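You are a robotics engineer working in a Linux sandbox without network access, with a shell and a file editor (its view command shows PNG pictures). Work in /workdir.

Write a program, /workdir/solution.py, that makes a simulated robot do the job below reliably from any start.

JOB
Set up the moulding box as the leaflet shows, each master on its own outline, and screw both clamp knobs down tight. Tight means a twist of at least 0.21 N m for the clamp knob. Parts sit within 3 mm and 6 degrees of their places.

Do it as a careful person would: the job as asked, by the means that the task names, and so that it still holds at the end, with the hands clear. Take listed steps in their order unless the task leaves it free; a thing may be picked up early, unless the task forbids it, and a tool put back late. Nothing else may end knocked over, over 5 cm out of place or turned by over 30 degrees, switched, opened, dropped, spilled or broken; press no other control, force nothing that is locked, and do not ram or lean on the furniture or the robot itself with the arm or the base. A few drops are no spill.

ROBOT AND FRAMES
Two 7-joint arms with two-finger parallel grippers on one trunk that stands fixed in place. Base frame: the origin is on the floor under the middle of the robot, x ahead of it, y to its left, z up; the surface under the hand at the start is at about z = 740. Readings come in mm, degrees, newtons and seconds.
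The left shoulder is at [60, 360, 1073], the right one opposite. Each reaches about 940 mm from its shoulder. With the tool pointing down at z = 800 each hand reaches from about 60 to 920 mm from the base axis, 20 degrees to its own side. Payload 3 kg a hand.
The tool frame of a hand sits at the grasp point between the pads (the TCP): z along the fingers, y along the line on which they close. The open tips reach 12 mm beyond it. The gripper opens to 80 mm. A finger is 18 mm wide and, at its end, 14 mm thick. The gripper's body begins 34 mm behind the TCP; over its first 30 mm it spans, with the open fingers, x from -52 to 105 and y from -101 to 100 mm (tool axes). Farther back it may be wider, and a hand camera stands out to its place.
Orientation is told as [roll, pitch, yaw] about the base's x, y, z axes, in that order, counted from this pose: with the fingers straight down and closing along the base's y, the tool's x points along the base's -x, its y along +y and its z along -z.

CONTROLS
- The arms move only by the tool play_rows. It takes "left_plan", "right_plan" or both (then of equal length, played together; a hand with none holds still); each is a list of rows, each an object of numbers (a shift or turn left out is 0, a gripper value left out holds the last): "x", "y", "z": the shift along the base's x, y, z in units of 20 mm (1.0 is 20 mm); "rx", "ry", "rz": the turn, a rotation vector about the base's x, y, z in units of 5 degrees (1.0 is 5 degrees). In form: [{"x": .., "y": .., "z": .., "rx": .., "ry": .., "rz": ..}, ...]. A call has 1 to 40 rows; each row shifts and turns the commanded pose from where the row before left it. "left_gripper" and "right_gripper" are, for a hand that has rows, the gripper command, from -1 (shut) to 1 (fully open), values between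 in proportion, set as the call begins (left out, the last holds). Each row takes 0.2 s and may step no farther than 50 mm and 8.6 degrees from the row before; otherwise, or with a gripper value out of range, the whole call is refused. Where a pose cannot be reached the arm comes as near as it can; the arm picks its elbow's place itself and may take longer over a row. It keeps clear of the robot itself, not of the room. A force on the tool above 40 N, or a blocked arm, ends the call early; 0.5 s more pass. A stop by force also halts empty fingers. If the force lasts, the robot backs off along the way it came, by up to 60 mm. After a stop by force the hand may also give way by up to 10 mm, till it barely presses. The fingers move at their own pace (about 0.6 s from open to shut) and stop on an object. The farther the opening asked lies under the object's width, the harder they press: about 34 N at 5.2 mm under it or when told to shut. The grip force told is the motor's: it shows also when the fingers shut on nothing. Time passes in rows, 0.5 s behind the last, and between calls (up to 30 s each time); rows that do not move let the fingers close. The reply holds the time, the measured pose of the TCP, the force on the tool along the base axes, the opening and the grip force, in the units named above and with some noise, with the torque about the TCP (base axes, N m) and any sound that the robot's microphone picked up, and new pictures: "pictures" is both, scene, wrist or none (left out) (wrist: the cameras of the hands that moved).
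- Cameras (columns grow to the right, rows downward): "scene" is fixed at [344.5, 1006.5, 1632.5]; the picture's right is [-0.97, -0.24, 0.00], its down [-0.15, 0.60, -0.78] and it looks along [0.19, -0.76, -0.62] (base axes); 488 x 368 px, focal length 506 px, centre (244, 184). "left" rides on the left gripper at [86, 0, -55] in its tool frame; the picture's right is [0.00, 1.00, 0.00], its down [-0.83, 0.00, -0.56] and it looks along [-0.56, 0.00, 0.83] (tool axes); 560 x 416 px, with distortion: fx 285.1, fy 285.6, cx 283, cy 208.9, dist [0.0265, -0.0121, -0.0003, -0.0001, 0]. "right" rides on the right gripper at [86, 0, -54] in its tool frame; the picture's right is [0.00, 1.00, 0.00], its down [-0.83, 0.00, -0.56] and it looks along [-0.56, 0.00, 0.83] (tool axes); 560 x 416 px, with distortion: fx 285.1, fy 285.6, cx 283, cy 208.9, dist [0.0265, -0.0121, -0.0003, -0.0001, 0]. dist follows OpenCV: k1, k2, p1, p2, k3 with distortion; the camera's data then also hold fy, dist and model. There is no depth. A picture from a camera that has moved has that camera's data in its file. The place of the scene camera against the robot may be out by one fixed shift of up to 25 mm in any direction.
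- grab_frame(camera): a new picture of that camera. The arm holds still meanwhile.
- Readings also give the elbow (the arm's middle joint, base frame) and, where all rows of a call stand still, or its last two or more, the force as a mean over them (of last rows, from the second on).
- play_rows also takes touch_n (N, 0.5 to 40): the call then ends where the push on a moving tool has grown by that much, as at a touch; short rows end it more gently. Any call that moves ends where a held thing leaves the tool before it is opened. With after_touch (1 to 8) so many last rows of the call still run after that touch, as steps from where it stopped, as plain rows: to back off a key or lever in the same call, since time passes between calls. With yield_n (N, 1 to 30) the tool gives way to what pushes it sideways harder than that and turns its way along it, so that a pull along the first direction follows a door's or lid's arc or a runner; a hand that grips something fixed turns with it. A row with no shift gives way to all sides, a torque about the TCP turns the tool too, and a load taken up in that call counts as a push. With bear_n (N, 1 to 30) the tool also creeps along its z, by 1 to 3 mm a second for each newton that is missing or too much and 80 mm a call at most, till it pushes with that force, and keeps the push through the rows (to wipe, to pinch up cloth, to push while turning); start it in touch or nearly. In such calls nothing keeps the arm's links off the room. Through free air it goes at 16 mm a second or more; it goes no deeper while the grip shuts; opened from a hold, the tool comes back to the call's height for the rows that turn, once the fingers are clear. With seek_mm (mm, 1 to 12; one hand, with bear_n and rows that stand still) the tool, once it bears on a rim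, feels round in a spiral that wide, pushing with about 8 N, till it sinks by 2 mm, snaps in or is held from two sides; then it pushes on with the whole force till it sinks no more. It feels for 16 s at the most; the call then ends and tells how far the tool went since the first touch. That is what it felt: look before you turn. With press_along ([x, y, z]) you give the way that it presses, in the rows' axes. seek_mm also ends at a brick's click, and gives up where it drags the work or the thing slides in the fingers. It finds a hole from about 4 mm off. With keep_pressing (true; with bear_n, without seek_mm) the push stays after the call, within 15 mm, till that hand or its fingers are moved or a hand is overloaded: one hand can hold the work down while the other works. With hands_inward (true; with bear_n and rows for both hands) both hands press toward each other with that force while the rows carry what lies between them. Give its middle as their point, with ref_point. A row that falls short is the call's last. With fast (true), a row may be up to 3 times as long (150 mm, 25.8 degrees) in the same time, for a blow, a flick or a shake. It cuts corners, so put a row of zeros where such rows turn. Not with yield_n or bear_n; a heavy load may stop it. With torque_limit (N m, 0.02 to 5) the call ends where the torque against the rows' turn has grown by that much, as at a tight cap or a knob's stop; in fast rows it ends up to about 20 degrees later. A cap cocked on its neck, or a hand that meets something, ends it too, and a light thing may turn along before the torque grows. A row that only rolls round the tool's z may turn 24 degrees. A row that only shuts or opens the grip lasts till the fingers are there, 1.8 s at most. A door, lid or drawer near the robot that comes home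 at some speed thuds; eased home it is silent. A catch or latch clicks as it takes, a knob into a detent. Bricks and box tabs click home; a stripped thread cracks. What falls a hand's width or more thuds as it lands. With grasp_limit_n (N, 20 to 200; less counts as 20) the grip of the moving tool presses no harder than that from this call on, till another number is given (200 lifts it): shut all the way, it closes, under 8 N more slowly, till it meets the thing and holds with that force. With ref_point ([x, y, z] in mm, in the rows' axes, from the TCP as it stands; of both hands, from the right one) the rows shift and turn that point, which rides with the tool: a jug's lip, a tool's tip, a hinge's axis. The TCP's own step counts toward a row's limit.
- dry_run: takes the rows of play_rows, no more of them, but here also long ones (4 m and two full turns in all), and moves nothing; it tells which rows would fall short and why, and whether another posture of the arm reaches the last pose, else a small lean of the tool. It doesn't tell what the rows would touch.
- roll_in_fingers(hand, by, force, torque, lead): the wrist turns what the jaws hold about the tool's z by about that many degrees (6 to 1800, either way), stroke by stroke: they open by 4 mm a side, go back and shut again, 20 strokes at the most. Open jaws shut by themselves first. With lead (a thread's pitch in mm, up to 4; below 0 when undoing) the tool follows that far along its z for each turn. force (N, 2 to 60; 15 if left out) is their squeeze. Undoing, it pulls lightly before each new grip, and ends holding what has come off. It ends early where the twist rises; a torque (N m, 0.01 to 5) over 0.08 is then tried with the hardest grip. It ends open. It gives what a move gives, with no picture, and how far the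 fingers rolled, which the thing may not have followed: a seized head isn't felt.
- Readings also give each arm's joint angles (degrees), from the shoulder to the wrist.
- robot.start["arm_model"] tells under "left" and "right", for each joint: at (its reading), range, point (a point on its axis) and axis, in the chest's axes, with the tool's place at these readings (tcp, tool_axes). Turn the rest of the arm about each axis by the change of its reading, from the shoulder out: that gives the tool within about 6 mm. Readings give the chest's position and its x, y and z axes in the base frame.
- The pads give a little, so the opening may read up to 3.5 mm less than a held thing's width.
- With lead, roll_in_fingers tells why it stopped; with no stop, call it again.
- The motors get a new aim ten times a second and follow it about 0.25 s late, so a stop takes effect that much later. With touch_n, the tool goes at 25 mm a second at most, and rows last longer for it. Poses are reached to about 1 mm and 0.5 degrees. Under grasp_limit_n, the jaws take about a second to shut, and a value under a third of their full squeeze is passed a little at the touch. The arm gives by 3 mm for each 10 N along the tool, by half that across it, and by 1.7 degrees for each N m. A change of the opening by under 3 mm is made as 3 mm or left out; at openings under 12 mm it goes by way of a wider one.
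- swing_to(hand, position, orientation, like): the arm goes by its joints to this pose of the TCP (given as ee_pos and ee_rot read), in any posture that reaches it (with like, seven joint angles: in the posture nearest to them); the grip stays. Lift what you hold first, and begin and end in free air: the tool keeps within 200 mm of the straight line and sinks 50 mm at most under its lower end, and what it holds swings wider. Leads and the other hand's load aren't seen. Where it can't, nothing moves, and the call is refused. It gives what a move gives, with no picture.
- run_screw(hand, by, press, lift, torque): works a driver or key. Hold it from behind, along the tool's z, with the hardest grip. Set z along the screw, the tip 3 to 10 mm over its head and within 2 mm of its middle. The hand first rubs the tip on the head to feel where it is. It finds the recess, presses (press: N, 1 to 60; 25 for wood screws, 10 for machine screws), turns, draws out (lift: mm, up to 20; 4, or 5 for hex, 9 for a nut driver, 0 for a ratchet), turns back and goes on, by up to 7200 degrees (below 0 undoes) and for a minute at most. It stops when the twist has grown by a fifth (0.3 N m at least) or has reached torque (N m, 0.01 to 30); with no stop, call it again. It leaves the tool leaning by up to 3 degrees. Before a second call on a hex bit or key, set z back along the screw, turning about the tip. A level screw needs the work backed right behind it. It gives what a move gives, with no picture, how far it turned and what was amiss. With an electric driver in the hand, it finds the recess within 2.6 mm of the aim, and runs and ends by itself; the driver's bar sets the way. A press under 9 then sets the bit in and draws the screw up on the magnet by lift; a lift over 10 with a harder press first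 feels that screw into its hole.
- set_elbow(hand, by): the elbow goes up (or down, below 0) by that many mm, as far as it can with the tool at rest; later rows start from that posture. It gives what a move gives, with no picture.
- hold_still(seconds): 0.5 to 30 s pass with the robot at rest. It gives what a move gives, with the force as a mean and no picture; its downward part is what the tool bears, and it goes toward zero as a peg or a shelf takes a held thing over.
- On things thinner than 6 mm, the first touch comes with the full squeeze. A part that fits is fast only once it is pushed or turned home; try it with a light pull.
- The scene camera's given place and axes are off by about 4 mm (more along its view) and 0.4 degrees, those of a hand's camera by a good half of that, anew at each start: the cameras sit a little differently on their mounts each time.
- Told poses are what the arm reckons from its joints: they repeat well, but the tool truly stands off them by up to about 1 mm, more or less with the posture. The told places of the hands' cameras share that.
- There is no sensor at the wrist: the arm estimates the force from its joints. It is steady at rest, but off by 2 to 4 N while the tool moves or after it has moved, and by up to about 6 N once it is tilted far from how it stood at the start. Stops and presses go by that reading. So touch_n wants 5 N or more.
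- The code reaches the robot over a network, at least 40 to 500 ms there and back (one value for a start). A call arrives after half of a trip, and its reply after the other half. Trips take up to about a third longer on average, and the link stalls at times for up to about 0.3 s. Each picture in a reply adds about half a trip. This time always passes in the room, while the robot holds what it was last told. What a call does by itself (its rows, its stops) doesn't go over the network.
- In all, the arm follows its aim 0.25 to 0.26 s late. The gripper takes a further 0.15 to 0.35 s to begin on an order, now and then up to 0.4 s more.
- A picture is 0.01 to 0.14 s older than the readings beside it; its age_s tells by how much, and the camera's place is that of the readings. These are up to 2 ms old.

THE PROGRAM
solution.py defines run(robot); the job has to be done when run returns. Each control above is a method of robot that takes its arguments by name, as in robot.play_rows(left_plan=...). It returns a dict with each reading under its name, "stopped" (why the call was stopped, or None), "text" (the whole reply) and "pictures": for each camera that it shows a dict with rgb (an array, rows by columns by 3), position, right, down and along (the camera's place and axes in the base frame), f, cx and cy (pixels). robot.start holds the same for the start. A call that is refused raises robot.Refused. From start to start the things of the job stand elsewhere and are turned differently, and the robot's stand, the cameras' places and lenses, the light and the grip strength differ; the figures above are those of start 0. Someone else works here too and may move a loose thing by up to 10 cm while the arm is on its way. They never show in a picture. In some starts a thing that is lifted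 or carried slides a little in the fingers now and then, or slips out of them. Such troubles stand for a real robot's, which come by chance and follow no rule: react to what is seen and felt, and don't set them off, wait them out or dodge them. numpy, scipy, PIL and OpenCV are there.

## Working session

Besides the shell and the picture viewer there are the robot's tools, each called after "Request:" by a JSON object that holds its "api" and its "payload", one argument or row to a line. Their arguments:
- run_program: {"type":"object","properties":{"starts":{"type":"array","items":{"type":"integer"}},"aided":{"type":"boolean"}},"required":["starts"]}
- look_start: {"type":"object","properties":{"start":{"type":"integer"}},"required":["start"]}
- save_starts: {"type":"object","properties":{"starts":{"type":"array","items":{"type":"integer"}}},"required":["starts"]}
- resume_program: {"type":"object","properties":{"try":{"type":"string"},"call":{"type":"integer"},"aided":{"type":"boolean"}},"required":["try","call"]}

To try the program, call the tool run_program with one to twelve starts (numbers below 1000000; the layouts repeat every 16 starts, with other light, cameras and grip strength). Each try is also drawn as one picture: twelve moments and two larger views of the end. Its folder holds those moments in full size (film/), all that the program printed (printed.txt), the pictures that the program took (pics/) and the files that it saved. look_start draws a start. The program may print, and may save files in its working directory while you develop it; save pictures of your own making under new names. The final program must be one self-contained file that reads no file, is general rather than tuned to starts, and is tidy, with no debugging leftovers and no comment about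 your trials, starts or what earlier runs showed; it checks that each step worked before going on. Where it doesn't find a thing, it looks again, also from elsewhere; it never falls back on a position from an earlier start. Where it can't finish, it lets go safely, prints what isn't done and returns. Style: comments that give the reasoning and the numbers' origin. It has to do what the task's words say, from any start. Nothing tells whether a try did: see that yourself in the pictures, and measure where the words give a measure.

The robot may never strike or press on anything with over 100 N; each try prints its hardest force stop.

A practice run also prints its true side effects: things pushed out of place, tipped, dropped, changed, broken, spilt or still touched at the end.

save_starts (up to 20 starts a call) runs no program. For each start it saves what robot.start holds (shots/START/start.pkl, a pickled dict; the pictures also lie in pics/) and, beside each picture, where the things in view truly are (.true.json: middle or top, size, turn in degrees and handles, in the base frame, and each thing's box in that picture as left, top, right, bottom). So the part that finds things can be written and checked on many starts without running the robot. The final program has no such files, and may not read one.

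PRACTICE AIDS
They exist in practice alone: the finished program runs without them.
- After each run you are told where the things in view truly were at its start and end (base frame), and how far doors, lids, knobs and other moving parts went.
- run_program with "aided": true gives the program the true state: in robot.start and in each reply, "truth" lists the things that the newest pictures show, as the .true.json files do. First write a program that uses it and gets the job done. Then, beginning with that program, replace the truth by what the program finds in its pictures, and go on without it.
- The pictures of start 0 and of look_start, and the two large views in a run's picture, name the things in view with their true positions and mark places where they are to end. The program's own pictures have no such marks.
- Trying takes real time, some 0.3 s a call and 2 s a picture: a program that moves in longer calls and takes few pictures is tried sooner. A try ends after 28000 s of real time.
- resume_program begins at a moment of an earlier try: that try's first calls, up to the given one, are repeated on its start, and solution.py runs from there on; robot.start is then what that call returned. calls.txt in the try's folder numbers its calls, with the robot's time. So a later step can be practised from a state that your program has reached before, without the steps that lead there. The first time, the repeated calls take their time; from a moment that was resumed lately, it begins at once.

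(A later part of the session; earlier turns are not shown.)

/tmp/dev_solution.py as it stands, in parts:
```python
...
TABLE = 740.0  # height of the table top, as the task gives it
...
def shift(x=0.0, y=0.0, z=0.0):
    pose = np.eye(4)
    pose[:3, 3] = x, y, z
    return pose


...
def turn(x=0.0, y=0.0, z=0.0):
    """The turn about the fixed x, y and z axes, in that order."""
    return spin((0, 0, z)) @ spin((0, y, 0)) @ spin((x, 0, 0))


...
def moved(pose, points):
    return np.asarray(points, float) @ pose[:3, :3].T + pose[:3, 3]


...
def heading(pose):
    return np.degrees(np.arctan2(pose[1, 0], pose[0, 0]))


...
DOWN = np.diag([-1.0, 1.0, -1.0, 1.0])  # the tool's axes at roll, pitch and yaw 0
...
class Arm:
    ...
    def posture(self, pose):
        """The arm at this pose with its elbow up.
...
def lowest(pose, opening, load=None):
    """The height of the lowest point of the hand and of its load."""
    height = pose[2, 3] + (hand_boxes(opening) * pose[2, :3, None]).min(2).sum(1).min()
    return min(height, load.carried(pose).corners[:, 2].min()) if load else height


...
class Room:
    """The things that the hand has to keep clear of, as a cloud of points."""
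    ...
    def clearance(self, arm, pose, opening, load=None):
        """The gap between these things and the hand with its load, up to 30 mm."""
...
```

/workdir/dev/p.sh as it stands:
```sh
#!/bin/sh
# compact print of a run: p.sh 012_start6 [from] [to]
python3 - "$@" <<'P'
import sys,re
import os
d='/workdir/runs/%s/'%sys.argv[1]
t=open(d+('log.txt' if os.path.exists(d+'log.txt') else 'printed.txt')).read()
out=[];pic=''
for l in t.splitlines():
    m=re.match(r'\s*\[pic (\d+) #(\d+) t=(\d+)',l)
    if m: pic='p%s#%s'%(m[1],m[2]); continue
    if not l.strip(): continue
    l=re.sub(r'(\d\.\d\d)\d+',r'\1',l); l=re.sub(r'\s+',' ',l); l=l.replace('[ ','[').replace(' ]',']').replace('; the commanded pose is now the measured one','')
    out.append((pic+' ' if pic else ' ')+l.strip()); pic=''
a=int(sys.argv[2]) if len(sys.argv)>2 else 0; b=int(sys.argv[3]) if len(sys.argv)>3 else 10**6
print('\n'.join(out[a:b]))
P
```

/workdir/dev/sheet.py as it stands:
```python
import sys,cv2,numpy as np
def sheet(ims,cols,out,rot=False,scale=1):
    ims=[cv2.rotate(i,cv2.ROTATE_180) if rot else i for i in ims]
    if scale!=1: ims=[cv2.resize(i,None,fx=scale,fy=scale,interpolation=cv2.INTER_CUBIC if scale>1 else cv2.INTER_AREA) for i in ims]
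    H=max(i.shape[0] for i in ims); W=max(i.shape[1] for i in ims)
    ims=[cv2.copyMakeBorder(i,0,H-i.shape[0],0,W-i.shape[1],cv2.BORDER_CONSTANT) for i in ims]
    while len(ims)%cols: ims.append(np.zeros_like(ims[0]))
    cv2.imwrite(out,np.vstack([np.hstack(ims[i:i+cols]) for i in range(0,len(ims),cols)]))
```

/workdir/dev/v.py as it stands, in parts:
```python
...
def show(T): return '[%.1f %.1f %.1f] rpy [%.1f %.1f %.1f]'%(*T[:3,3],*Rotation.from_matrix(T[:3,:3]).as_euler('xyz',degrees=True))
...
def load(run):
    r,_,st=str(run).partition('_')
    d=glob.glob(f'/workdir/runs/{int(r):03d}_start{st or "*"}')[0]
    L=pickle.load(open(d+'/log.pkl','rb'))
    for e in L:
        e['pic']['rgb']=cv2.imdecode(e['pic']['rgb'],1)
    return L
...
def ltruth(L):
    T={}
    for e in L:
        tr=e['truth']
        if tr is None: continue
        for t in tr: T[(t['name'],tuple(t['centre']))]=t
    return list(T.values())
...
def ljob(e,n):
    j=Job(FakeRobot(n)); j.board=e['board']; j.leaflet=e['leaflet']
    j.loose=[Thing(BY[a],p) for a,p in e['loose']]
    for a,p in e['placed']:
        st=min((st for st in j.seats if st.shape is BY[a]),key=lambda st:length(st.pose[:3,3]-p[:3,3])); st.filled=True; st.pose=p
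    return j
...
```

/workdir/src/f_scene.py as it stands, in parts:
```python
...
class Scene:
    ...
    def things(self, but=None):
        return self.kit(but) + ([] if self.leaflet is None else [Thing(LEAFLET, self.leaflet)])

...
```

```bash
cd /workdir/dev && export OMP_NUM_THREADS=1 && cat t12.py && python3 t12.py all 19_270:14,15,16,25,35,36 && grep -n "^#9[3-9]\|^#10[0-3]" -A1 ../runs/019_start270/replies.txt | cut -c1-700
```

```text
# overlay sheet: t12.py all|load|none RUN:idx,idx RUN:idx ...
from v import *
import sys
ims=[]
for a in sys.argv[2:]:
  run,ids=a.split(':'); L=load(run)
  for i in map(int,ids.split(',')):
    e=L[i]; v=lview(e)
    items=[(BY[e['load'][0]],e['tool']@e['load'][1])] if e['load'] and sys.argv[1]!='none' else []
    if sys.argv[1]=='all' and e['board'] is not None: items+=[(BY[a],p) for a,p in e['loose']]+[(BOARD,e['board']),(POSTS,e['board'])]+[(BY[a],e['board']@p) for a,p in e['placed']]
    im=draw(v,items); cv2.putText(im,run+':'+str(i),(5,20),0,.7,(255,0,255),2); ims.append(im)
sheet(ims,3,'/tmp/a.png')
160:#93 play_rows {'left_plan': 14}
161-    t: 210.6 | left_ee_pos: [735.2, -17.9, 817.0] | left_ee_rot: [0.0, -14.9, -32.2] | left_ft_force: [0.7, -0.2, 2.6] | left_ft_torque: [0.02, -0.02, 0.06] | left_width: 45.8 | left_grasp_force: 0.1 | left_joint angles: [31.6, 52.5, -3.0, 81.2, 5.5, 31.5, -6.4] | left joints allow a turn about the tool's z of: [230.0, -150.0]
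162:#94 play_rows {'left_plan': 1, 'left_gripper': 0.13901741010763846}
163-    t: 211.7 | left_ee_pos: [734.5, -18.7, 817.2] | left_ee_rot: [-0.1, -15.2, -32.4] | left_ft_force: [0.4, -0.1, 0.9] | left_mean force: [0.39, -0.1, 0.85] | left_ft_torque: [-0.08, 0.01, 0.03] | left_width: 45.8 | left_grasp_force: 0.0 | left_joint angles: [31.5, 52.4, -2.8, 81.5, 5.5, 31.1, -6.6] | left joints allow a turn about the tool's z of: [230.0, -150.0]
164:#95 grab_frame {'camera': 'left'}
165:#96 play_rows {'left_plan': 2}
166-    t: 213.8 | left_ee_pos: [735.1, -17.4, 797.3] | left_ee_rot: [0.0, -14.7, -32.9] | left_ft_force: [-0.3, 0.5, 2.1] | left_ft_torque: [-0.08, 0.0, 0.12] | left_width: 45.8 | left_grasp_force: 0.0 | left_joint angles: [31.1, 54.8, -2.5, 80.1, 5.4, 30.6, -7.3] | left joints allow a turn about the tool's z of: [230.0, -150.0]
167:#97 play_rows {'left_plan': 18, 'touch_n': 8}
168-    t: 218.5 | left_ee_pos: [734.8, -17.9, 763.2] | left_ee_rot: [-0.1, -15.1, -32.9] | left_ft_force: [0.9, -0.4, 2.6] | left_ft_torque: [0.07, 0.09, 0.13] | left_width: 45.8 | left_grasp_force: 0.1 | left_joint angles: [32.0, 59.0, -3.4, 78.2, 7.7, 28.0, -8.6] | left joints allow a turn about the tool's z of: [230.0, -150.0]
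169:#98 play_rows {'left_plan': 1, 'left_gripper': -1.0}
170-    t: 220.5 | left_ee_pos: [734.8, -17.9, 763.6] | left_ee_rot: [0.0, -15.1, -32.9] | left_ft_force: [0.7, -0.4, 2.2] | left_mean force: [0.78, -0.35, 2.26] | left_ft_torque: [0.06, -0.07, 0.11] | left_width: 28.3 | left_grasp_force: 24.1 | left_joint angles: [32.0, 58.9, -3.4, 78.2, 7.6, 28.0, -8.6] | left joints allow a turn about the tool's z of: [230.0, -150.0]
171:#99 play_rows {'left_plan': 1, 'left_gripper': 0.13901741010763846}
172-    t: 222.0 | left_ee_pos: [734.8, -17.8, 763.6] | left_ee_rot: [-0.1, -15.1, -32.9] | left_ft_force: [0.5, -0.2, 1.6] | left_mean force: [0.58, -0.3, 1.75] | left_ft_torque: [0.05, -0.07, 0.11] | left_width: 45.4 | left_grasp_force: 0.1 | left_joint angles: [32.0, 58.9, -3.4, 78.3, 7.6, 28.0, -8.6] | left joints allow a turn about the tool's z of: [230.0, -150.0]
173:#100 play_rows {'left_plan': 5}
174-    t: 224.1 | left_ee_pos: [734.4, -17.8, 818.4] | left_ee_rot: [0.0, -15.1, -32.9] | left_ft_force: [0.8, -0.4, 1.9] | left_ft_torque: [0.01, 0.07, -0.06] | left_width: 45.4 | left_grasp_force: 0.0 | left_joint angles: [32.2, 52.3, -3.8, 81.6, 7.1, 31.3, -8.2] | left joints allow a turn about the tool's z of: [230.0, -150.0]
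175:#101 play_rows {'right_plan': 1, 'right_gripper': 1.0}
176-    t: 225.7 | right_ee_pos: [378.8, -599.6, 1030.4] | right_ee_rot: [0.4, -0.1, 0.2] | right_ft_force: [1.4, -0.3, 0.7] | right_mean force: [1.52, -0.42, 0.68] | right_ft_torque: [0.09, 0.26, -0.2] | right_width: 79.8 | right_grasp_force: 0.0 | right_joint angles: [1.6, -28.9, -37.5, 148.3, -20.1, 57.1, -21.3] | right joints allow a turn about the tool's z of: [160.0, -220.0]
177:#102 play_rows {'left_plan': 18}
178-    t: 230.3 | left_ee_pos: [379.9, 600.0, 1031.1] | left_ee_rot: [-0.3, -0.4, 0.1] | left_ft_force: [2.0, -1.4, 3.4] | left_ft_torque: [0.15, 0.12, 0.13] | left_width: 45.4 | left_grasp_force: 0.0 | left_joint angles: [-3.5, -27.3, -32.7, 148.5, -16.8, 55.9, -23.5] | left joints allow a turn about the tool's z of: [220.0, -160.0]
179:#103 set_elbow {'hand': 'right', 'by': 300}
180-    t: 231.7 | right_ee_pos: [378.7, -599.6, 1030.2] | right_ee_rot: [0.4, -0.1, 0.2] | right_ft_force: [0.3, -2.0, -1.1] | right_ft_torque: [0.25, -0.07, 0.01] | right_width: 79.8 | right_grasp_force: 0.0 | right_joint angles: [-3.7, -27.2, -32.5, 148.5, -16.8, 56.2, -23.9] | right hand out of reach, approached as far as the arm can: row 1
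```

View /tmp/a.png

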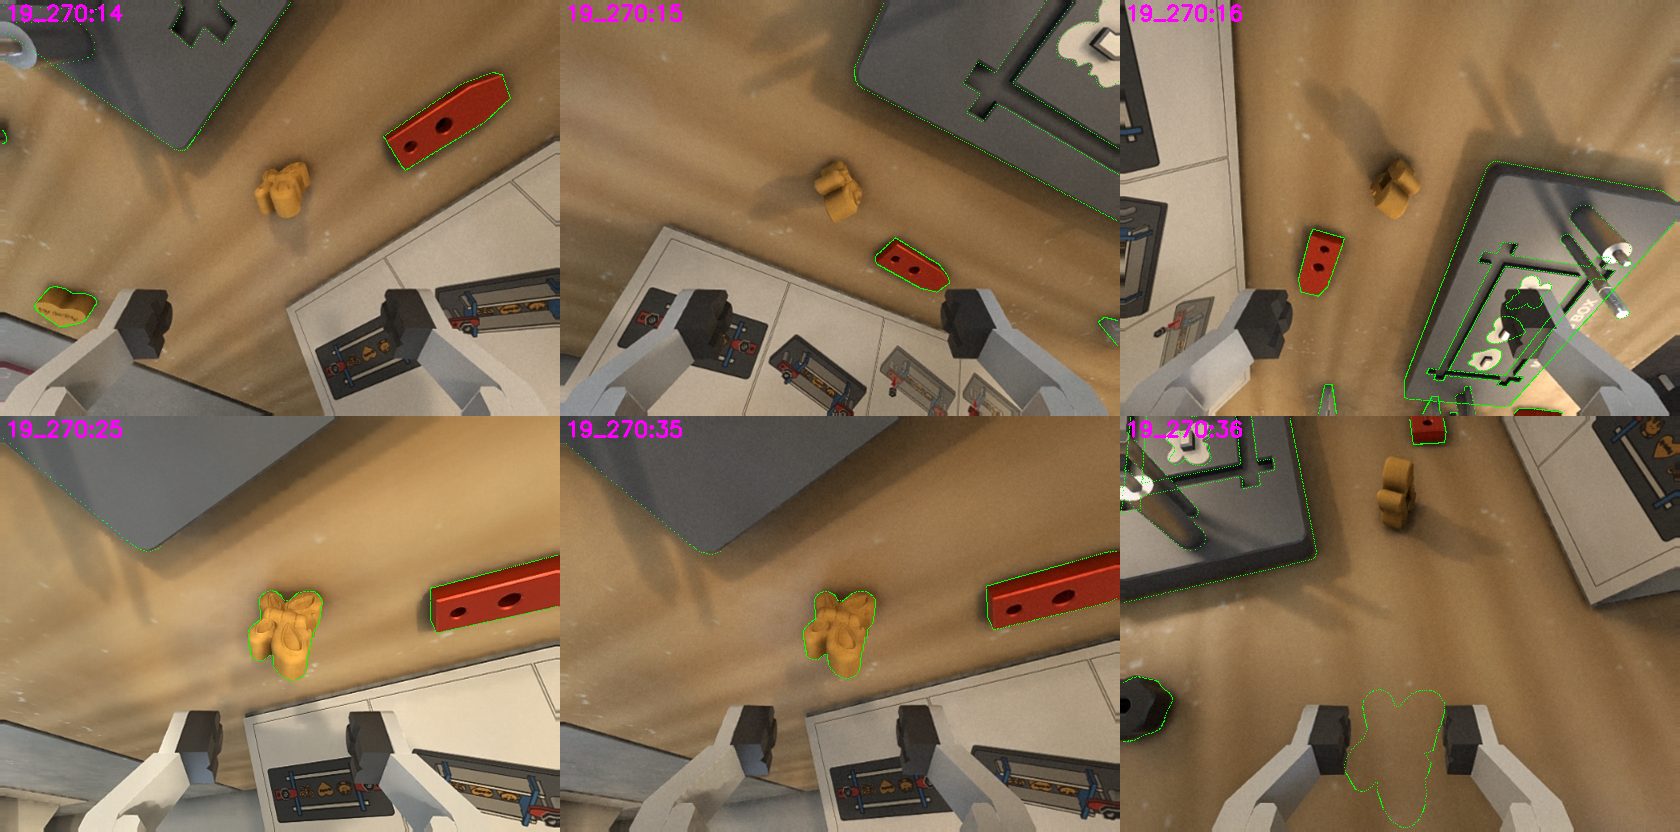

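```bash
cd /workdir && grep -n "^#13[2-6] " -A1 runs/019_start270/replies.txt | cut -c1-900; tail -20 runs/019_start270/printed.txt | cut -c1-300; ls runs/019_start270; grep -n "^#3[5-9] \|^#40 " -A1 runs/019_start270/replies.txt | cut -c1-700
```

```text
227:#132 play_rows {'right_plan': 2}
228-    t: 303.8 | right_ee_pos: [732.9, -20.6, 798.0] | right_ee_rot: [-0.4, -15.2, -33.6] | right_ft_force: [2.1, -0.8, 0.7] | right_ft_torque: [0.06, 0.12, -0.17] | right_width: 45.8 | right_grasp_force: 0.0 | right_joint angles: [25.9, 54.5, 3.8, 77.6, -24.5, 43.6, 78.8] | right joints allow a turn about the tool's z of: [70.0, -300.0]
229:#133 play_rows {'right_plan': 18, 'touch_n': 8}
230-    t: 308.4 | right_ee_pos: [733.4, -20.7, 761.8] | right_ee_rot: [-0.4, -15.2, -33.6] | right_ft_force: [1.0, -1.2, 0.6] | right_ft_torque: [0.15, 0.11, -0.15] | right_width: 45.8 | right_grasp_force: 0.1 | right_joint angles: [26.4, 58.8, 3.0, 75.4, -24.7, 41.4, 79.4] | right joints allow a turn about the tool's z of: [70.0, -300.0]
231:#134 play_rows {'right_plan': 1, 'right_gripper': -1.0}
232-    t: 309.8 | right_ee_pos: [733.6, -20.9, 761.4] | right_ee_rot: [-0.5, -15.1, -33.5] | right_ft_force: [1.5, -1.1, -1.1] | right_mean force: [-0.6, -1.71, 3.15] | right_ft_torque: [0.18, 0.22, -0.04] | right_width: 35.0 | right_grasp_force: 0.0 | right_joint angles: [26.3, 58.9, 3.1, 75.3, -24.7, 41.5, 79.3] | right joints allow a turn about the tool's z of: [70.0, -300.0] | stops so far: 1, the hardest at 40 N | stopped in row 1 (right hand): the force on the tool passed its limit at 40 N (the readings are from after the stop); the commanded pose is now the measured one
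233:#135 play_rows {'right_plan': 3}
234-    t: 311.3 | right_ee_pos: [733.5, -20.6, 791.9] | right_ee_rot: [-0.4, -15.2, -33.5] | right_ft_force: [1.2, 1.8, 0.2] | right_ft_torque: [-0.15, -0.03, -0.12] | right_width: 35.0 | right_grasp_force: 0.1 | right_joint angles: [26.2, 55.2, 3.4, 77.3, -24.2, 43.1, 78.6] | right joints allow a turn about the tool's z of: [70.0, -300.0] | stops so far: 1, the hardest at 40 N
235:#136 play_rows {'right_plan': 22}
236-    t: 316.7 | right_ee_pos: [702.9, -171.6, 801.3] | right_ee_rot: [0.3, 55.0, -104.3] | right_ft_force: [2.0, 1.4, 0.5] | right_ft_torque: [-0.2, -0.13, 0.3] | right_width: 35.0 | right_grasp_force: 0.0 | right_joint angles: [-30.4, 55.0, 44.8, 106.4, 50.3, 24.5, 54.2] | right joints allow a turn about the tool's z of: [70.0, -330.0] | stops so far: 1, the hardest at 40 N
undone 9 troubles 9
calls.txt
film
film.png
log.pkl
log.txt
pics
printed.txt
replies.txt
solution.py
58:#35 play_rows {'right_plan': 2}
59-    t: 76.7 | right_ee_pos: [790.7, -177.8, 788.9] | right_ee_rot: [0.2, -0.1, 76.6] | right_ft_force: [2.7, -1.7, -0.5] | right_ft_torque: [0.27, 0.22, 0.01] | right_width: 41.0 | right_grasp_force: 0.0 | right_joint angles: [7.6, 59.0, 9.3, 69.4, -9.8, 52.6, -58.1] | right joints allow a turn about the tool's z of: [200.0, -160.0]
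60:#36 play_rows {'right_plan': 18, 'touch_n': 8}
61-    t: 81.4 | right_ee_pos: [792.7, -177.4, 755.0] | right_ee_rot: [-0.2, 0.2, 76.6] | right_ft_force: [1.8, -0.8, 1.0] | right_ft_torque: [0.05, 0.16, -0.12] | right_width: 41.0 | right_grasp_force: 0.1 | right_joint angles: [8.2, 63.3, 8.7, 66.7, -10.4, 50.6, -57.9] | right joints allow a turn about the tool's z of: [200.0, -160.0]
62:#37 play_rows {'right_plan': 1, 'right_gripper': -1.0}
63-    t: 83.7 | right_ee_pos: [793.4, -176.6, 755.2] | right_ee_rot: [-0.2, 0.2, 77.1] | right_ft_force: [1.5, -1.6, 0.3] | right_mean force: [1.52, -1.2, 1.31] | right_ft_torque: [0.14, 0.1, -0.08] | right_width: 28.6 | right_grasp_force: 23.8 | right_joint angles: [8.2, 63.5, 8.8, 66.4, -10.5, 50.8, -58.3] | right joints allow a turn about the tool's z of: [200.0, -160.0]
64:#38 play_rows {'right_plan': 3}
65-    t: 85.3 | right_ee_pos: [793.1, -176.7, 784.4] | right_ee_rot: [-0.1, 0.2, 77.1] | right_ft_force: [1.8, 0.2, -1.6] | right_ft_torque: [0.01, 0.05, -0.18] | right_width: 28.6 | right_grasp_force: 24.2 | right_joint angles: [7.9, 59.9, 9.1, 68.3, -10.3, 52.4, -58.3] | right joints allow a turn about the tool's z of: [200.0, -160.0]
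66:#39 play_rows {'right_plan': 14}
67-    t: 88.1 | right_ee_pos: [698.3, -56.0, 844.2] | right_ee_rot: [-0.4, 0.1, 83.9] | right_ft_force: [1.4, -0.6, -0.5] | right_ft_torque: [0.22, 0.14, -0.23] | right_width: 0.0 | right_grasp_force: 13.9 | right_joint angles: [15.1, 44.3, 12.6, 88.3, -12.2, 48.6, -51.5] | right joints allow a turn about the tool's z of: [200.0, -170.0] | stopped in row 9 (right hand): the held thing left the tool; the commanded pose is now the measured one
68:#40 play_rows {'right_plan': 1, 'right_gripper': 1.0}
69-    t: 90.0 | right_ee_pos: [698.3, -55.9, 844.2] | right_ee_rot: [-0.2, 0.1, 83.9] | right_ft_force: [2.2, -0.2, -0.2] | right_mean force: [2.15, -0.06, -0.22] | right_ft_torque: [0.21, 0.17, -0.25] | right_width: 80.0 | right_grasp_force: 0.1 | right_joint angles: [15.1, 44.3, 12.7, 88.2, -12.1, 48.7, -51.6] | right joints allow a turn about the tool's z of: [200.0, -170.0]
```

```bash
cd /workdir && dev/p.sh 019_start269 | cut -c1-200 | grep -v "firm\|slid \|board \[" | tail -n +16 | head -150
```

```text
p10#33 take heart master left cost 7.3 lean 0 [1.1 0.2 0.] [-0. 0. 0.2] [0.9 0.9 391.64]
 width 36.9 for 37.7 32.6 [0.5 0.2 0.4]
 stopped [-0.07 -0.1 -0.44] high 0.0
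 placed heart master [-0.36 0.52 0.53] [0.1 0.5 -0.1] [0.95 0.95 393.8]
p14#53 take frog master right cost 8.5 lean 0 [0.4 0.6 -0.] [-0. 0. 1.4] [0.77 0.77 366.72]
 width 38.5 for 39.3 33.2 [0. 0.8 1.3]
 Trouble: the frog master slipped out of the fingers.
p17#65 guess frog master [713. -146. 758.] tilt 92 [0.82 0.81 462.66]
 guess frog master [714. -137. 749.] tilt 0 [0.32 0.31 567.46]
p20#73 [712.6 -146.7 757.6] tilt 91 [0.83 0.81 712.61] 0.41
 [712.5 -146.8 758.4] tilt 90 [0.83 0.8 711.42] 0.8
 [712.5 -146.7 758.2] tilt 90 [0.84 0.81 708.45] 0.81
 examined frog master [712.5 -146.7 758.2] tilt 90 -176 [0.84 0.81 708.45] support 0.0
p23#83 placed heart master [-0.32 0.32 0.48] [0.2 0.1 -0.3] [0.93 0.93 925.67]
p24#88 take butterfly master right cost 11.0 lean 10 [-0.4 -0.4 0.] [0. 0. -0.7] [0.87 0.86 388.65]
 width 27.8 for 28.8 32.9 [-0. 0.1 0.9]
 stopped [0.75 -0.32 -0.22] high 0.5
 placed butterfly master [-0.27 -0.7 0.8] [-0.4 0.4 -0.3] [0.9 0.9 380.1]
 detour frog master 22.2 direct inf
p28#106 take frog master right cost 22.2 lean 30 [-0.2 1.1 0.2] [0.3 -0.4 2.] [0.81 0.81 418.71]
 Trouble: the fingers met something at the frog master.
p31#118 guess frog master [713. -147. 757.] tilt 91 [0.82 0.8 461.36]
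 guess frog master [714. -137. 749.] tilt 0 [0.33 0.31 559.59]
p34#126 [712.7 -146.7 757.5] tilt 91 [0.79 0.78 703.08] 0.39
 [712.7 -146.8 758.4] tilt 90 [0.76 0.75 699.] 0.75
 [712.6 -146.8 758.2] tilt 90 [0.79 0.77 712.14] 0.77
 examined frog master [712.6 -146.8 758.2] tilt 90 -176 [0.79 0.77 712.14] support 0.0
p37#136 placed butterfly master [-0.45 -0.61 0.28] [-0.3 -0.2 0.1] [0.93 0.93 643.23]
 placed heart master [-0.32 0.32 0.48] [-0.1 0.1 -0.3] [0.93 0.91 647.88]
 detour frog master 23.6 direct inf
p38#141 take frog master right cost 23.6 lean 50 [0.1 1.2 0.7] [3.1 0.4 0.7] [0.81 0.79 261.56]
 Trouble: the fingers met something at the frog master.
p41#151 guess frog master [713. -146. 757.] tilt 92 [0.84 0.84 465.74]
 guess frog master [713. -137. 749.] tilt 0 [0.36 0.35 568.3]
p44#159 [712.5 -146.6 757.6] tilt 91 [0.83 0.82 703.59] 0.41
 [712.4 -146.7 758.4] tilt 90 [0.82 0.79 704.5] 0.79
 [712.4 -146.7 758.2] tilt 90 [0.83 0.8 710.4] 0.8
 examined frog master [712.4 -146.7 758.2] tilt 90 -176 [0.83 0.8 710.4] support 0.0
p47#169 placed butterfly master [-0.52 -0.55 -0.04] [-0.3 -0.6 0.1] [0.93 0.93 632.35]
 placed heart master [-0.42 0.33 0.2] [0.2 0.2 -0.3] [0.93 0.91 646.1]
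 detour frog master 23.1 direct inf
p48#174 take frog master right cost 23.1 lean 20 [-0.1 1.2 -0.4] [0.4 -0.3 0.7] [0.77 0.77 366.9]
 width 36.7 for 38.0 32.4 [0.1 0. 2.3]
 set down frog master [444. 26.3 755.3] low 0.8 tilt 20
p52#193 [443.9 26.5 748.8] tilt 0 [0.89 0.88 880.74] 0.88
 [443.9 26.5 748.8] tilt 0 [0.89 0.88 885.07] 0.88
 [443.9 26.5 748.8] tilt 0 [0.89 0.88 885.65] 0.88
 examined frog master [443.9 26.5 748.8] tilt 0 -150 [0.89 0.88 885.65] support 0.0
p53#196 take frog master left cost 6.5 lean 0 [-0.1 -0.4 0.] [0. 0. 0.6] [0.85 0.85 336.87]
 width 31.9 for 32.7 33.2 [0.5 -0.4 -0.5]
 stopped [0.17 -0.57 0.42] high 0.1
 placed frog master [-0.28 -0.03 0.23] [-0.7 -0.9 -0.6] [0.89 0.82 342.54]
p57#214 take long wall left cost 2.3 lean 0 [0.9 -0.1 0.] [0. 0. -0.] [0.95 0.95 779.18]
 width 10.0 for 10.0 32.8 [-0.5 -0.2 0.8]
 Trouble: the long wall slipped out of the fingers.
p60#225 guess long wall [579. 362. 762.] tilt 0 [0.98 0.98 1881.98]
 guess long wall [767. 56. 808.] tilt 41 [0.56 0.48 633.97]
p63#232 [579.3 361.5 762.] tilt 0 [0.99 0.99 2038.05] 0.99
 [579.2 361.6 762.] tilt 0 [0.99 0.99 2037.54] 0.99
 [579.2 361.6 762.] tilt 0 [0.99 0.99 2038.06] 0.99
 examined long wall [579.2 361.6 762.] tilt 0 103 [0.99 0.99 2038.06] support 0.0
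p66#240 placed butterfly master [-0.39 -0.67 -0.07] [-0.6 -0.1 0.1] [0.93 0.93 633.27]
 placed heart master [-0.35 0.27 0.2] [-0.2 -0.2 -0.4] [0.92 0.91 640.8]
 placed frog master [-0.34 -0.03 -0.51] [-0.8 -0.1 0.3] [0.95 0.95 598.04]
p67#243 take long wall left cost 2.3 lean 0 [0.3 0.1 0.] [0. 0. -0.] [0.96 0.96 764.21]
 width 10.0 for 10.0 32.5 [-0.1 0.1 -0.4]
 Trouble: the long wall slipped out of the fingers.
p70#255 guess long wall [583. 360. 761.] tilt 0 [0.98 0.98 1689.3]
p73#262 [582.7 360. 762.] tilt 0 [0.98 0.98 1777.04] 0.98
 [582.7 360. 762.] tilt 0 [0.98 0.98 1782.16] 0.98
 [582.7 360. 762.] tilt 0 [0.98 0.98 1777.14] 0.98
 examined long wall [582.7 360. 762.] tilt 0 101 [0.98 0.98 1777.14] support 0.0
p76#270 placed butterfly master [-0.34 -0.85 -0.23] [-0.4 -0. 0.1] [0.93 0.93 634.65]
 placed heart master [-0.2 0.24 0.09] [-0.1 0.1 -0.5] [0.92 0.9 647.23]
 placed frog master [-0.33 0.03 -0.37] [-0.4 0.3 0.2] [0.95 0.95 586.91]
p77#273 take long wall left cost 2.3 lean 0 [0.3 0.4 0.] [0. 0. -0.] [0.96 0.95 771.26]
 width 10.0 for 10.0 33.6 [0.5 0.4 1.1]
 stopped [0.27 0.27 -1.8] high -0.0
 placed long wall [-0.05 -0.85 0.19] [0.2 -0.3 -0.1] [0.93 0.92 728.96]
p81#292 take long wall left cost 3.6 lean 0 [0.5 -0. -0.] [0. 0. -0.1] [0.95 0.93 775.24]
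 width 10.0 for 10.0 32.7 [0.4 -0.2 0.7]
 stopped [0.36 -0.19 0.59] high -0.0
 placed long wall [0.12 -0.54 0.54] [0. -0.3 -0.] [0.93 0.92 750.74]
p85#309 take end wall left cost 3.9 lean 0 [0.9 0.2 -0.] [-0. 0. 0.1] [0.92 0.9 457.64]
 width 9.4 for 10.0 33.1 [0.7 -0.1 -0.8]
 stopped [0.2 -0.06 2.02] high 2.2
 RUB 0 [-1.5 -0.76 0.32] high 0.5 stopped in row 5 (left hand): it sank and bears again, or is held from two sides
 placed end wall [1.11 -0.3 -0.17] [-0.1 -0.7 -0.4] [0.89 0.89 397.8]
p89#327 take end wall left cost 7.0 lean 10 [0.8 -0.1 0.] [0. -0. -0.] [0.92 0.92 500.72]
 width 9.4 for 10.0 32.9 [-0.3 -0.2 0.5]
 stopped [0.85 -0.1 -0.11] high 0.3
 placed end wall [0.33 0.02 -0.33] [-0. -0.2 0.1] [0.9 0.9 501.11]
p93#346 take clamp strap right cost 4.0 lean 0 [0.3 0. -0.] [-0. 0. -0.2] [0.91 0.91 401.86]
 width 25.1 for 26.0 33.5 [-0.7 -0.3 0.]
 stopped [0.72 -0.35 -0.1] high 0.1
 placed clamp strap [-0.66 0.83 -0.66] [-0.2 -0. 0.2] [0.93 0.93 400.65]
p97#363 take clamp strap right cost 4.7 lean 0 [-0.4 -0.3 -0.] [-0. -0. 0.] [0.95 0.95 376.34]
 width 25.1 for 26.0 33.4 [0.8 -0.7 -1.2]
 stopped [0.68 -0.72 9.91] high 9.8
 RUB 0 [0.78 -0.72 -0.09] high -0.2 stopped in row 5 (right hand): it sank and bears again, or is held from two sides
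 placed clamp strap [-0.26 0.63 0.04] [-0. -0.4 0.5] [0.92 0.92 375.36]
p101#381 take clamp knob right cost 1.5 lean 0 [0.9 0.2 0.] [0. -0. -0.1] [0.93 0.93 293.6]
 width 31.3 for 32.0 32.9 [0.4 0.1 0.8]
 stopped [0.58 0.23 8.78] high 8.7
 RUB 0 [0.78 -2.27 0.08] high 0.0 stopped in row 5 (right hand): it sank and bears again, or is held from two sides
 placed clamp knob [-0.07 -1.6 1.24] [0.5 0.3 -1.5] [0.88 0.81 290.79]
 rolled 799.0 [0.44 0.89 1.04] None
 rolled 799.0 [0.94 -0.81 0.91] None
 rolled 574.0 [-0.36 -0.21 0.56] the twist at the wrist rose to the torque asked for
 rolled 2.0 [-0.26 -0.11 -0.64] the twist at the wrist rose to the torque asked for
p106#414 take clamp knob left cost 3.0 lean 0 [1.8 -0. 0.] [-0. -0. 0.3] [0.84 0.81 292.]
 width 31.2 for 32.0 33.0 [0.2 0.5 -0.7]
 stopped [0.12 0.65 0.61] high -0.0
 placed clamp knob [0.32 1.31 1.57] [0.2 -0.3 60.3] [0.9 0.83 296.09]
 rolled 799.0 [-0.53 0.33 0.09] None
 rolled 799.0 [0.37 0.13 1.67] None
 rolled 569.0 [-2.43 0.23 0.12] the twist at the wrist rose to the torque asked for
 rolled 1.0 [-1.73 -1.87 0.02] the twist at the wrist rose to the torque asked for
p113#453 placed clamp knob [-0.05 0.08 -0.12] [-0.4 0.3 -23.5] [0.9 0.85 654.35]
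 placed clamp knob [0.07 -0.51 -0.41] [-0.1 0.1 -23.1] [0.91 0.89 587.36]
 placed clamp strap [-0.4 0.07 -0.32] [0.2 -0.3 -0.] [0.91 0.91 583.04]
 placed clamp strap [-0.26 0.13 -0.55] [-0. -0.2 0.5] [0.94 0.94 538.45]
 placed end wall [0.08 -0.52 -0.27] [-0.3 -0.1 -0.4] [0.92 0.89 552.7]
 placed end wall [0.52 -0.04 -0.33] [0. 0.2 0.1] [0.93 0.91 589.28]
 placed long wall [0.04 -0.28 -0.45] [0.2 -0. 0.1] [0.9 0.88 839.8]
 placed long wall [0.61 -0.11 -0.61] [-0.2 -0.1 0.1] [0.96 0.95 1321.39]
 placed butterfly master [-0.17 -0.17 -0.1] [0.1 0.1 0.1] [0.84 0.83 610.81]
 placed heart master [-0.14 0.47 0.14] [0.6 -0.1 -0.2] [0.88 0.85 614.64]
 placed frog master [-0.04 -0.03 -0.69] [-0.3 -0.1 -0.1] [0.83 0.83 537.16]
 real 1788 cpu 152
```

```bash
cd /workdir && grep "^#10[7-9] \|^#14[2-4] " -A1 runs/019_start269/replies.txt | cut -c1-330,480-900; cd dev && export OMP_NUM_THREADS=1 && python3 t12.py all 19_269:18,19,20,28,38,48; for r in 266 263; do ./p.sh 019_start$r 2>/dev/null | grep -B2 Trouble; done; cd ..; for r in 266 263; do dev/p.sh 019_start$r | grep -B2 Trouble | cut -c1-200; done
```

```text
#107 play_rows {'right_plan': 2}
    t: 207.2 | right_ee_pos: [715.1, -151.3, 796.6] | right_ee_rot: [-0.3, -30.3, 96.4] | right_ft_force: [-1.0, 0.1, 0.3] | right_ft_torque: [-0.23, -0.03, -0.19] | right_width: 50.4 | right_grasp_force: 0.1 | right_joint angles: [-14.1, 51.4, 31.0, 95.6, 10.8, 37.5, -98.4] | right joints allow a turn about the tool's z of: [24
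#108 play_rows {'right_plan': 18, 'touch_n': 8}
    t: 210.2 | right_ee_pos: [713.6, -151.1, 776.7] | right_ee_rot: [-1.0, -30.1, 96.6] | right_ft_force: [-0.6, 1.5, 0.9] | right_ft_torque: [-0.08, 0.13, -0.04] | right_width: 50.4 | right_grasp_force: 0.0 | right_joint angles: [-13.7, 53.4, 30.6, 95.6, 10.4, 35.1, -99.2] | right joints allow a turn about the tool's z of: [240s far along as the tool got
#109 play_rows {'right_plan': 5}
    t: 211.9 | right_ee_pos: [713.3, -151.2, 831.8] | right_ee_rot: [-0.9, -30.1, 96.6] | right_ft_force: [0.0, 0.9, -0.6] | right_ft_torque: [-0.04, -0.05, -0.15] | right_width: 50.4 | right_grasp_force: 0.0 | right_joint angles: [-15.4, 47.0, 32.4, 97.9, 11.2, 38.8, -97.3] | right joints allow a turn about the tool's z of: [24
--
#142 play_rows {'right_plan': 2}
    t: 282.6 | right_ee_pos: [713.2, -151.8, 795.0] | right_ee_rot: [0.5, 53.2, -84.7] | right_ft_force: [-0.4, 1.4, 0.0] | right_ft_torque: [-0.15, 0.11, 0.01] | right_width: 50.1 | right_grasp_force: 0.1 | right_joint angles: [-4.9, 51.5, 15.0, 90.9, 54.7, 54.2, 49.9] | right joints allow a turn about the tool's z of: [70.0, -
#143 play_rows {'right_plan': 18, 'touch_n': 8}
    t: 283.9 | right_ee_pos: [713.9, -152.0, 792.7] | right_ee_rot: [0.6, 53.0, -84.7] | right_ft_force: [-1.2, 1.2, -0.2] | right_ft_torque: [-0.01, -0.09, -0.12] | right_width: 50.1 | right_grasp_force: 0.0 | right_joint angles: [-4.8, 51.7, 15.0, 90.8, 54.7, 53.9, 49.9] | right joints allow a turn about the tool's z of: [70.0ar along as the tool got
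#144 play_rows {'right_plan': 5}
    t: 285.5 | right_ee_pos: [713.6, -151.3, 848.1] | right_ee_rot: [0.2, 52.9, -85.0] | right_ft_force: [-0.3, 0.3, 0.5] | right_ft_torque: [-0.03, 0.06, -0.33] | right_width: 50.1 | right_grasp_force: 0.0 | right_joint angles: [-5.1, 45.0, 15.0, 93.8, 54.1, 56.2, 53.5] | right joints allow a turn about the tool's z of: [70.0, 
 placed frog master [-0.33 0.79 -0.36] [-0.5 -0.5 -0.4] [0.89 0.89 357.29]
p14#53 take heart master right cost 6.9 lean 0 [4.1 -0.8 0.] [0. -0. 3.9] [0.07 0. 366.68]
 Trouble: the heart master is no longer where it was.
--
p44#182 take end wall right cost 5.4 lean 0 [-0. -0.3 0.] [0. -0. -0.3] [0.9 0.88 468.]
 width 9.5 for 10.0 23.1 [-0.2 0.3 -0.5]
 Trouble: the end wall slipped out of the fingers.
 rolled 1.0 [-0.04 -0.36 0.07] the twist at the wrist rose to the torque asked for
p51#227 take clamp knob right cost 9.3 lean 3 [0.3 0.3 -0.] [-0. -0. 3.6] [0.05 0. 323.45]
 Trouble: the clamp knob is no longer where it was.
 placed frog master [-0.33 0.79 -0.36] [-0.5 -0.5 -0.4] [0.89 0.89 357.29]
p14#53 take heart master right cost 6.9 lean 0 [4.1 -0.8 0.] [0. -0. 3.9] [0.07 0. 366.68]
 Trouble: the heart master is no longer where it was.
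--
p44#182 take end wall right cost 5.4 lean 0 [-0. -0.3 0.] [0. -0. -0.3] [0.9 0.88 468.]
 width 9.5 for 10.0 23.1 [-0.2 0.3 -0.5]
 Trouble: the end wall slipped out of the fingers.
 rolled 1.0 [-0.04 -0.36 0.07] the twist at the wrist rose to the torque asked for
p51#227 take clamp knob right cost 9.3 lean 3 [0.3 0.3 -0.] [-0. -0. 3.6] [0.05 0. 323.45]
 Trouble: the clamp knob is no longer where it was.
```

View /tmp/a.png

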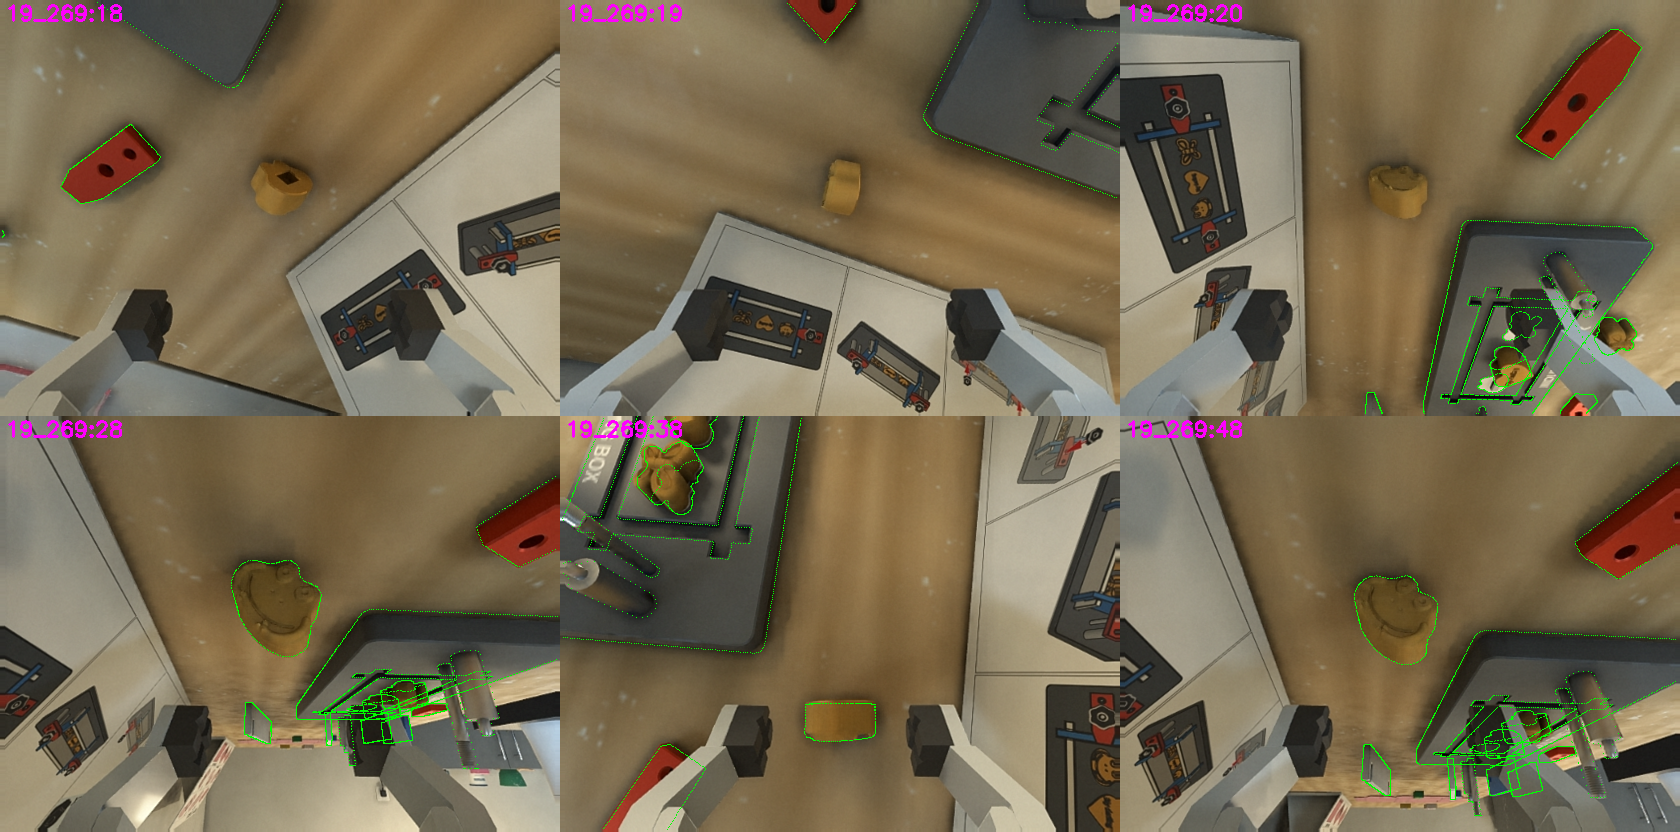

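```bash
cd /workdir && grep "^#108 \|^#143 " -A1 runs/019_start269/replies.txt | cut -c1-1200; cd dev && export OMP_NUM_THREADS=1 && cat > t50.py <<'E'
from v import *
L=load('19_269')
for i,pos,rot,w in ((28,[713.6,-151.1,776.7],[-1,-30.1,96.6],50.4),(38,[713.9,-152,792.7],[.6,53,-84.7],50.1)):
    e=L[i]; j=ljob(e,13); arm=j.arms[1]
    P=shift(*pos)@turn(*rot)@DOWN
    print(i,'lowest',lowest(P,w)-TABLE, 'leaflet',show(e['leaflet']))
    for t in j.things():
        r=Room([t]); print('  ',t.shape.name, [round(r.clearance(arm,shift(z=dz)@P,w),1) for dz in (0,-15,-30)], 'wrist',np.linalg.norm(r.points-arm.posture(P).wrist,axis=1).min().round())
for t in ltruth(L):
    if 'leaf' in t['name'] or 'instr' in t['name']: print(t)
print(set(t['name'] for t in ltruth(L)))
E
python3 t50.py
```

```text
#108 play_rows {'right_plan': 18, 'touch_n': 8}
    t: 210.2 | right_ee_pos: [713.6, -151.1, 776.7] | right_ee_rot: [-1.0, -30.1, 96.6] | right_ft_force: [-0.6, 1.5, 0.9] | right_ft_torque: [-0.08, 0.13, -0.04] | right_width: 50.4 | right_grasp_force: 0.0 | right_joint angles: [-13.7, 53.4, 30.6, 95.6, 10.4, 35.1, -99.2] | right joints allow a turn about the tool's z of: [240.0, -140.0] | stopped in row 12 (right hand): the force on the tool changed by as much as was asked; the commanded pose now lies on the row's line, as far along as the tool got
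--
#143 play_rows {'right_plan': 18, 'touch_n': 8}
    t: 283.9 | right_ee_pos: [713.9, -152.0, 792.7] | right_ee_rot: [0.6, 53.0, -84.7] | right_ft_force: [-1.2, 1.2, -0.2] | right_ft_torque: [-0.01, -0.09, -0.12] | right_width: 50.1 | right_grasp_force: 0.0 | right_joint angles: [-4.8, 51.7, 15.0, 90.8, 54.7, 53.9, 49.9] | right joints allow a turn about the tool's z of: [70.0, -310.0] | stopped in row 3 (right hand): the force on the tool changed by as much as was asked; the commanded pose now lies on the row's line, as far along as the tool got
28 lowest 20.712776993104967 leaflet [1048.1 409.4 740.0] rpy [-0.0 -0.0 -90.0]
   long wall [30, 30, 30] wrist 526.0
   long wall [30, 30, 30] wrist 454.0
   clamp strap [30, 28.1, 13.1] wrist 227.0
   end wall [30, 30, 30] wrist 540.0
   end wall [30, 30, 30] wrist 579.0
   clamp knob [30, 30, 30] wrist 302.0
   clamp knob [30, 30, 30] wrist 245.0
   clamp strap [30, 30, 30] wrist 489.0
   frog master [6.4, 6.0, 4.6] wrist 219.0
   board [30, 30, 30] wrist 245.0
   posts [30, 30, 30] wrist 220.0
   heart master [30, 30, 30] wrist 325.0
   butterfly master [30, 30, 30] wrist 287.0
   leaflet [30, 30, 30] wrist 634.0
38 lowest 36.12290351334309 leaflet [1048.1 409.4 740.0] rpy [-0.0 -0.0 -90.0]
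   long wall [30, 30, 30] wrist 579.0
   long wall [30, 30, 30] wrist 500.0
   clamp strap [30, 29.2, 14.2] wrist 228.0
   end wall [30, 30, 30] wrist 595.0
   end wall [30, 30, 30] wrist 635.0
   clamp knob [30, 30, 30] wrist 330.0
   clamp knob [30, 30, 30] wrist 233.0
   clamp strap [30, 30, 30] wrist 540.0
   frog master [11.4, 6.5, 5.7] wrist 233.0
   board [30, 30, 30] wrist 271.0
   posts [30, 30, 30] wrist 259.0
   heart master [30, 30, 30] wrist 371.0
   butterfly master [30, 30, 30] wrist 328.0
   leaflet [30, 30, 30] wrist 660.0
{'name': 'leaflet', 'centre': [891.0, -27.0, 873.0], 'size': [420.0, 193.0, 265.0], 'yaw': -97.0, 'tilt': 0, 'foot_top_z': [740.0, 1005.0]}
{'name': 'leaflet', 'centre': [894.0, -27.0, 873.0], 'size': [420.0, 193.0, 265.0], 'yaw': -97.0, 'tilt': 0, 'foot_top_z': [740.0, 1005.0]}
{'name': 'leaflet', 'centre': [896.0, -27.0, 873.0], 'size': [420.0, 193.0, 265.0], 'yaw': -96.0, 'tilt': 0, 'foot_top_z': [740.0, 1005.0]}
{'butterfly master', 'pink kit box right side', 'clamp knob', 'frog master', 'clamp strap', 'moulding board', 'case lid', 'leaflet', 'heart master', 'glitter pack', 'paint pack', 'long wall', 'chubby brush', 'end wall'}
```

```bash
cd /workdir/dev && export OMP_NUM_THREADS=1 && cat > t51.py <<'E'
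# leaflet as found in the logs vs truth
from v import *
import sys,glob,os
for d in sorted(glob.glob('/workdir/runs/01[4-9]_*')):
    if not os.path.exists(d+'/log.pkl'): continue
    L=pickle.load(open(d+'/log.pkl','rb'))
    e=next((e for e in L if e['leaflet'] is not None),None)
    t=next((t for t in ltruth(L) if t['name']=='leaflet'),None)
    if e is None or t is None: continue
    m=moved(e['leaflet'],(0,96.5,0))
    print(os.path.basename(d), int(d.split('start')[1])%16, t['centre'][:2],t['yaw'], (m[:2]-t['centre'][:2]).round(1), round(heading(e['leaflet'])-t['yaw'],1))
E
python3 t51.py | awk '{print}' | column -c 200
```

```text
bash: column: command not found
```

```bash
cd /workdir/dev && export OMP_NUM_THREADS=1 && python3 t51.py | paste - - 
```

```text
014_start208 0 [966.0, 80.0] -97.0 [ 3.9 -2.5] 0.0	014_start209 1 [895.0, 78.0] -81.0 [ 9.7 -1.7] -0.0
014_start210 2 [978.0, 151.0] -86.0 [9.5 3.2] 0.1	014_start211 3 [923.0, 122.0] -100.0 [ 2.8 -0. ] -0.4
014_start212 4 [986.0, 134.0] -91.0 [ 5.  -2.4] 0.2	014_start213 5 [1004.0, 39.0] -90.0 [ 8.7 -1.6] 0.6
014_start214 6 [893.0, 132.0] -88.0 [4.9 1.8] -0.2	014_start215 7 [962.0, 1.0] -92.0 [4.5 0.9] 0.7
014_start217 9 [994.0, 104.0] -94.0 [1.8 1.1] 0.4	014_start218 10 [1036.0, 33.0] -102.0 [ 5.8 -3.5] -0.6
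014_start219 11 [1034.0, 203.0] -86.0 [4.9 0.7] 0.0	014_start220 12 [955.0, 124.0] -90.0 [ 2.8 -0.1] -0.1
015_start224 0 [966.0, 80.0] -97.0 [ 4.7 -1.4] 0.0	015_start225 1 [895.0, 78.0] -81.0 [1.8 0.1] 1.6
015_start226 2 [978.0, 151.0] -86.0 [3.6 0.7] -0.3	015_start227 3 [923.0, 122.0] -100.0 [ 3.7 -0.3] -0.4
015_start228 4 [986.0, 134.0] -91.0 [ 5.6 -2.2] 0.9	015_start229 5 [1004.0, 39.0] -90.0 [ 4.5 -0.4] 0.2
015_start230 6 [893.0, 132.0] -88.0 [0. 4.] -0.3	015_start231 7 [962.0, 1.0] -92.0 [ 1.9 -4. ] 0.6
015_start232 8 [981.0, -32.0] -100.0 [ 2.4 -1.5] 0.5	015_start233 9 [994.0, 104.0] -94.0 [5.7 0.5] -0.2
015_start234 10 [1036.0, 33.0] -102.0 [ 1.1 -2.2] 0.0	015_start235 11 [1034.0, 203.0] -86.0 [7.9 2.6] -0.1
016_start236 12 [955.0, 124.0] -90.0 [6.1 3.6] 0.2	016_start237 13 [891.0, -27.0] -97.0 [ 6.2 -3.3] -0.4
016_start238 14 [948.0, 77.0] -94.0 [ 2.5 -2.6] 1.3	016_start239 15 [978.0, 163.0] -88.0 [ 1.8 -0. ] 0.8
016_start240 0 [966.0, 80.0] -97.0 [0.7 3.1] 1.1	016_start241 1 [895.0, 78.0] -81.0 [ 7.1 -0.8] 0.9
016_start242 2 [978.0, 151.0] -86.0 [ 7.1 -1.2] 0.3	016_start243 3 [923.0, 122.0] -100.0 [ 2.3 -1.4] -0.8
016_start244 4 [986.0, 134.0] -91.0 [ 2.9 -2.9] -0.2	016_start245 5 [1004.0, 39.0] -90.0 [ 1.7 -0.6] 0.4
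016_start246 6 [893.0, 132.0] -88.0 [ 3. -0.] 0.3	016_start247 7 [962.0, 1.0] -92.0 [ 5.9 -1.6] 0.4
017_start248 8 [981.0, -32.0] -100.0 [5.9 0.7] 0.1	017_start249 9 [994.0, 104.0] -94.0 [ 6.3 -1.5] -0.6
017_start250 10 [1036.0, 33.0] -102.0 [ 1.8 -3.9] -0.4	017_start251 11 [1034.0, 203.0] -86.0 [ 1.5 -0.9] 0.0
017_start252 12 [955.0, 124.0] -90.0 [ 4.1 -1.3] -0.2	017_start253 13 [891.0, -27.0] -97.0 [ 5.2 -0.8] 0.1
017_start254 14 [948.0, 77.0] -94.0 [3.2 1.2] -0.1	017_start255 15 [978.0, 162.0] -88.0 [ 2.6 -4.4] -0.1
017_start256 0 [966.0, 80.0] -97.0 [ 5.8 -0.8] -1.2	017_start257 1 [895.0, 78.0] -81.0 [ 2.1 -0.9] 0.5
017_start258 2 [978.0, 151.0] -86.0 [ 8.4 -1. ] -0.7	017_start259 3 [923.0, 122.0] -100.0 [7.1 0.4] -0.1
019_start260 4 [986.0, 134.0] -91.0 [ 4.7 -3.7] -0.3	019_start261 5 [1004.0, 39.0] -90.0 [ 5.9 -0.4] -0.7
019_start262 6 [893.0, 132.0] -88.0 [4.2 1.5] -0.4	019_start263 7 [962.0, 1.0] -92.0 [ 6.1 -2.2] 0.2
019_start264 8 [981.0, -32.0] -100.0 [4.3 0.5] 1.1	019_start265 9 [994.0, 104.0] -94.0 [ 4.8 -1.3] 0.2
019_start266 10 [1036.0, 33.0] -102.0 [7.2 1. ] -0.6	019_start267 11 [1034.0, 203.0] -86.0 [ 4.  -2.4] -0.5
019_start268 12 [955.0, 124.0] -90.0 [ 7.  -2.7] 0.1	019_start269 13 [891.0, -27.0] -97.0 [253.6 436.4] 7.0
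019_start270 14 [948.0, 77.0] -94.0 [ 4.  -1.1] 0.1	019_start271 15 [978.0, 162.0] -88.0 [1.2 2.8] 0.8
```

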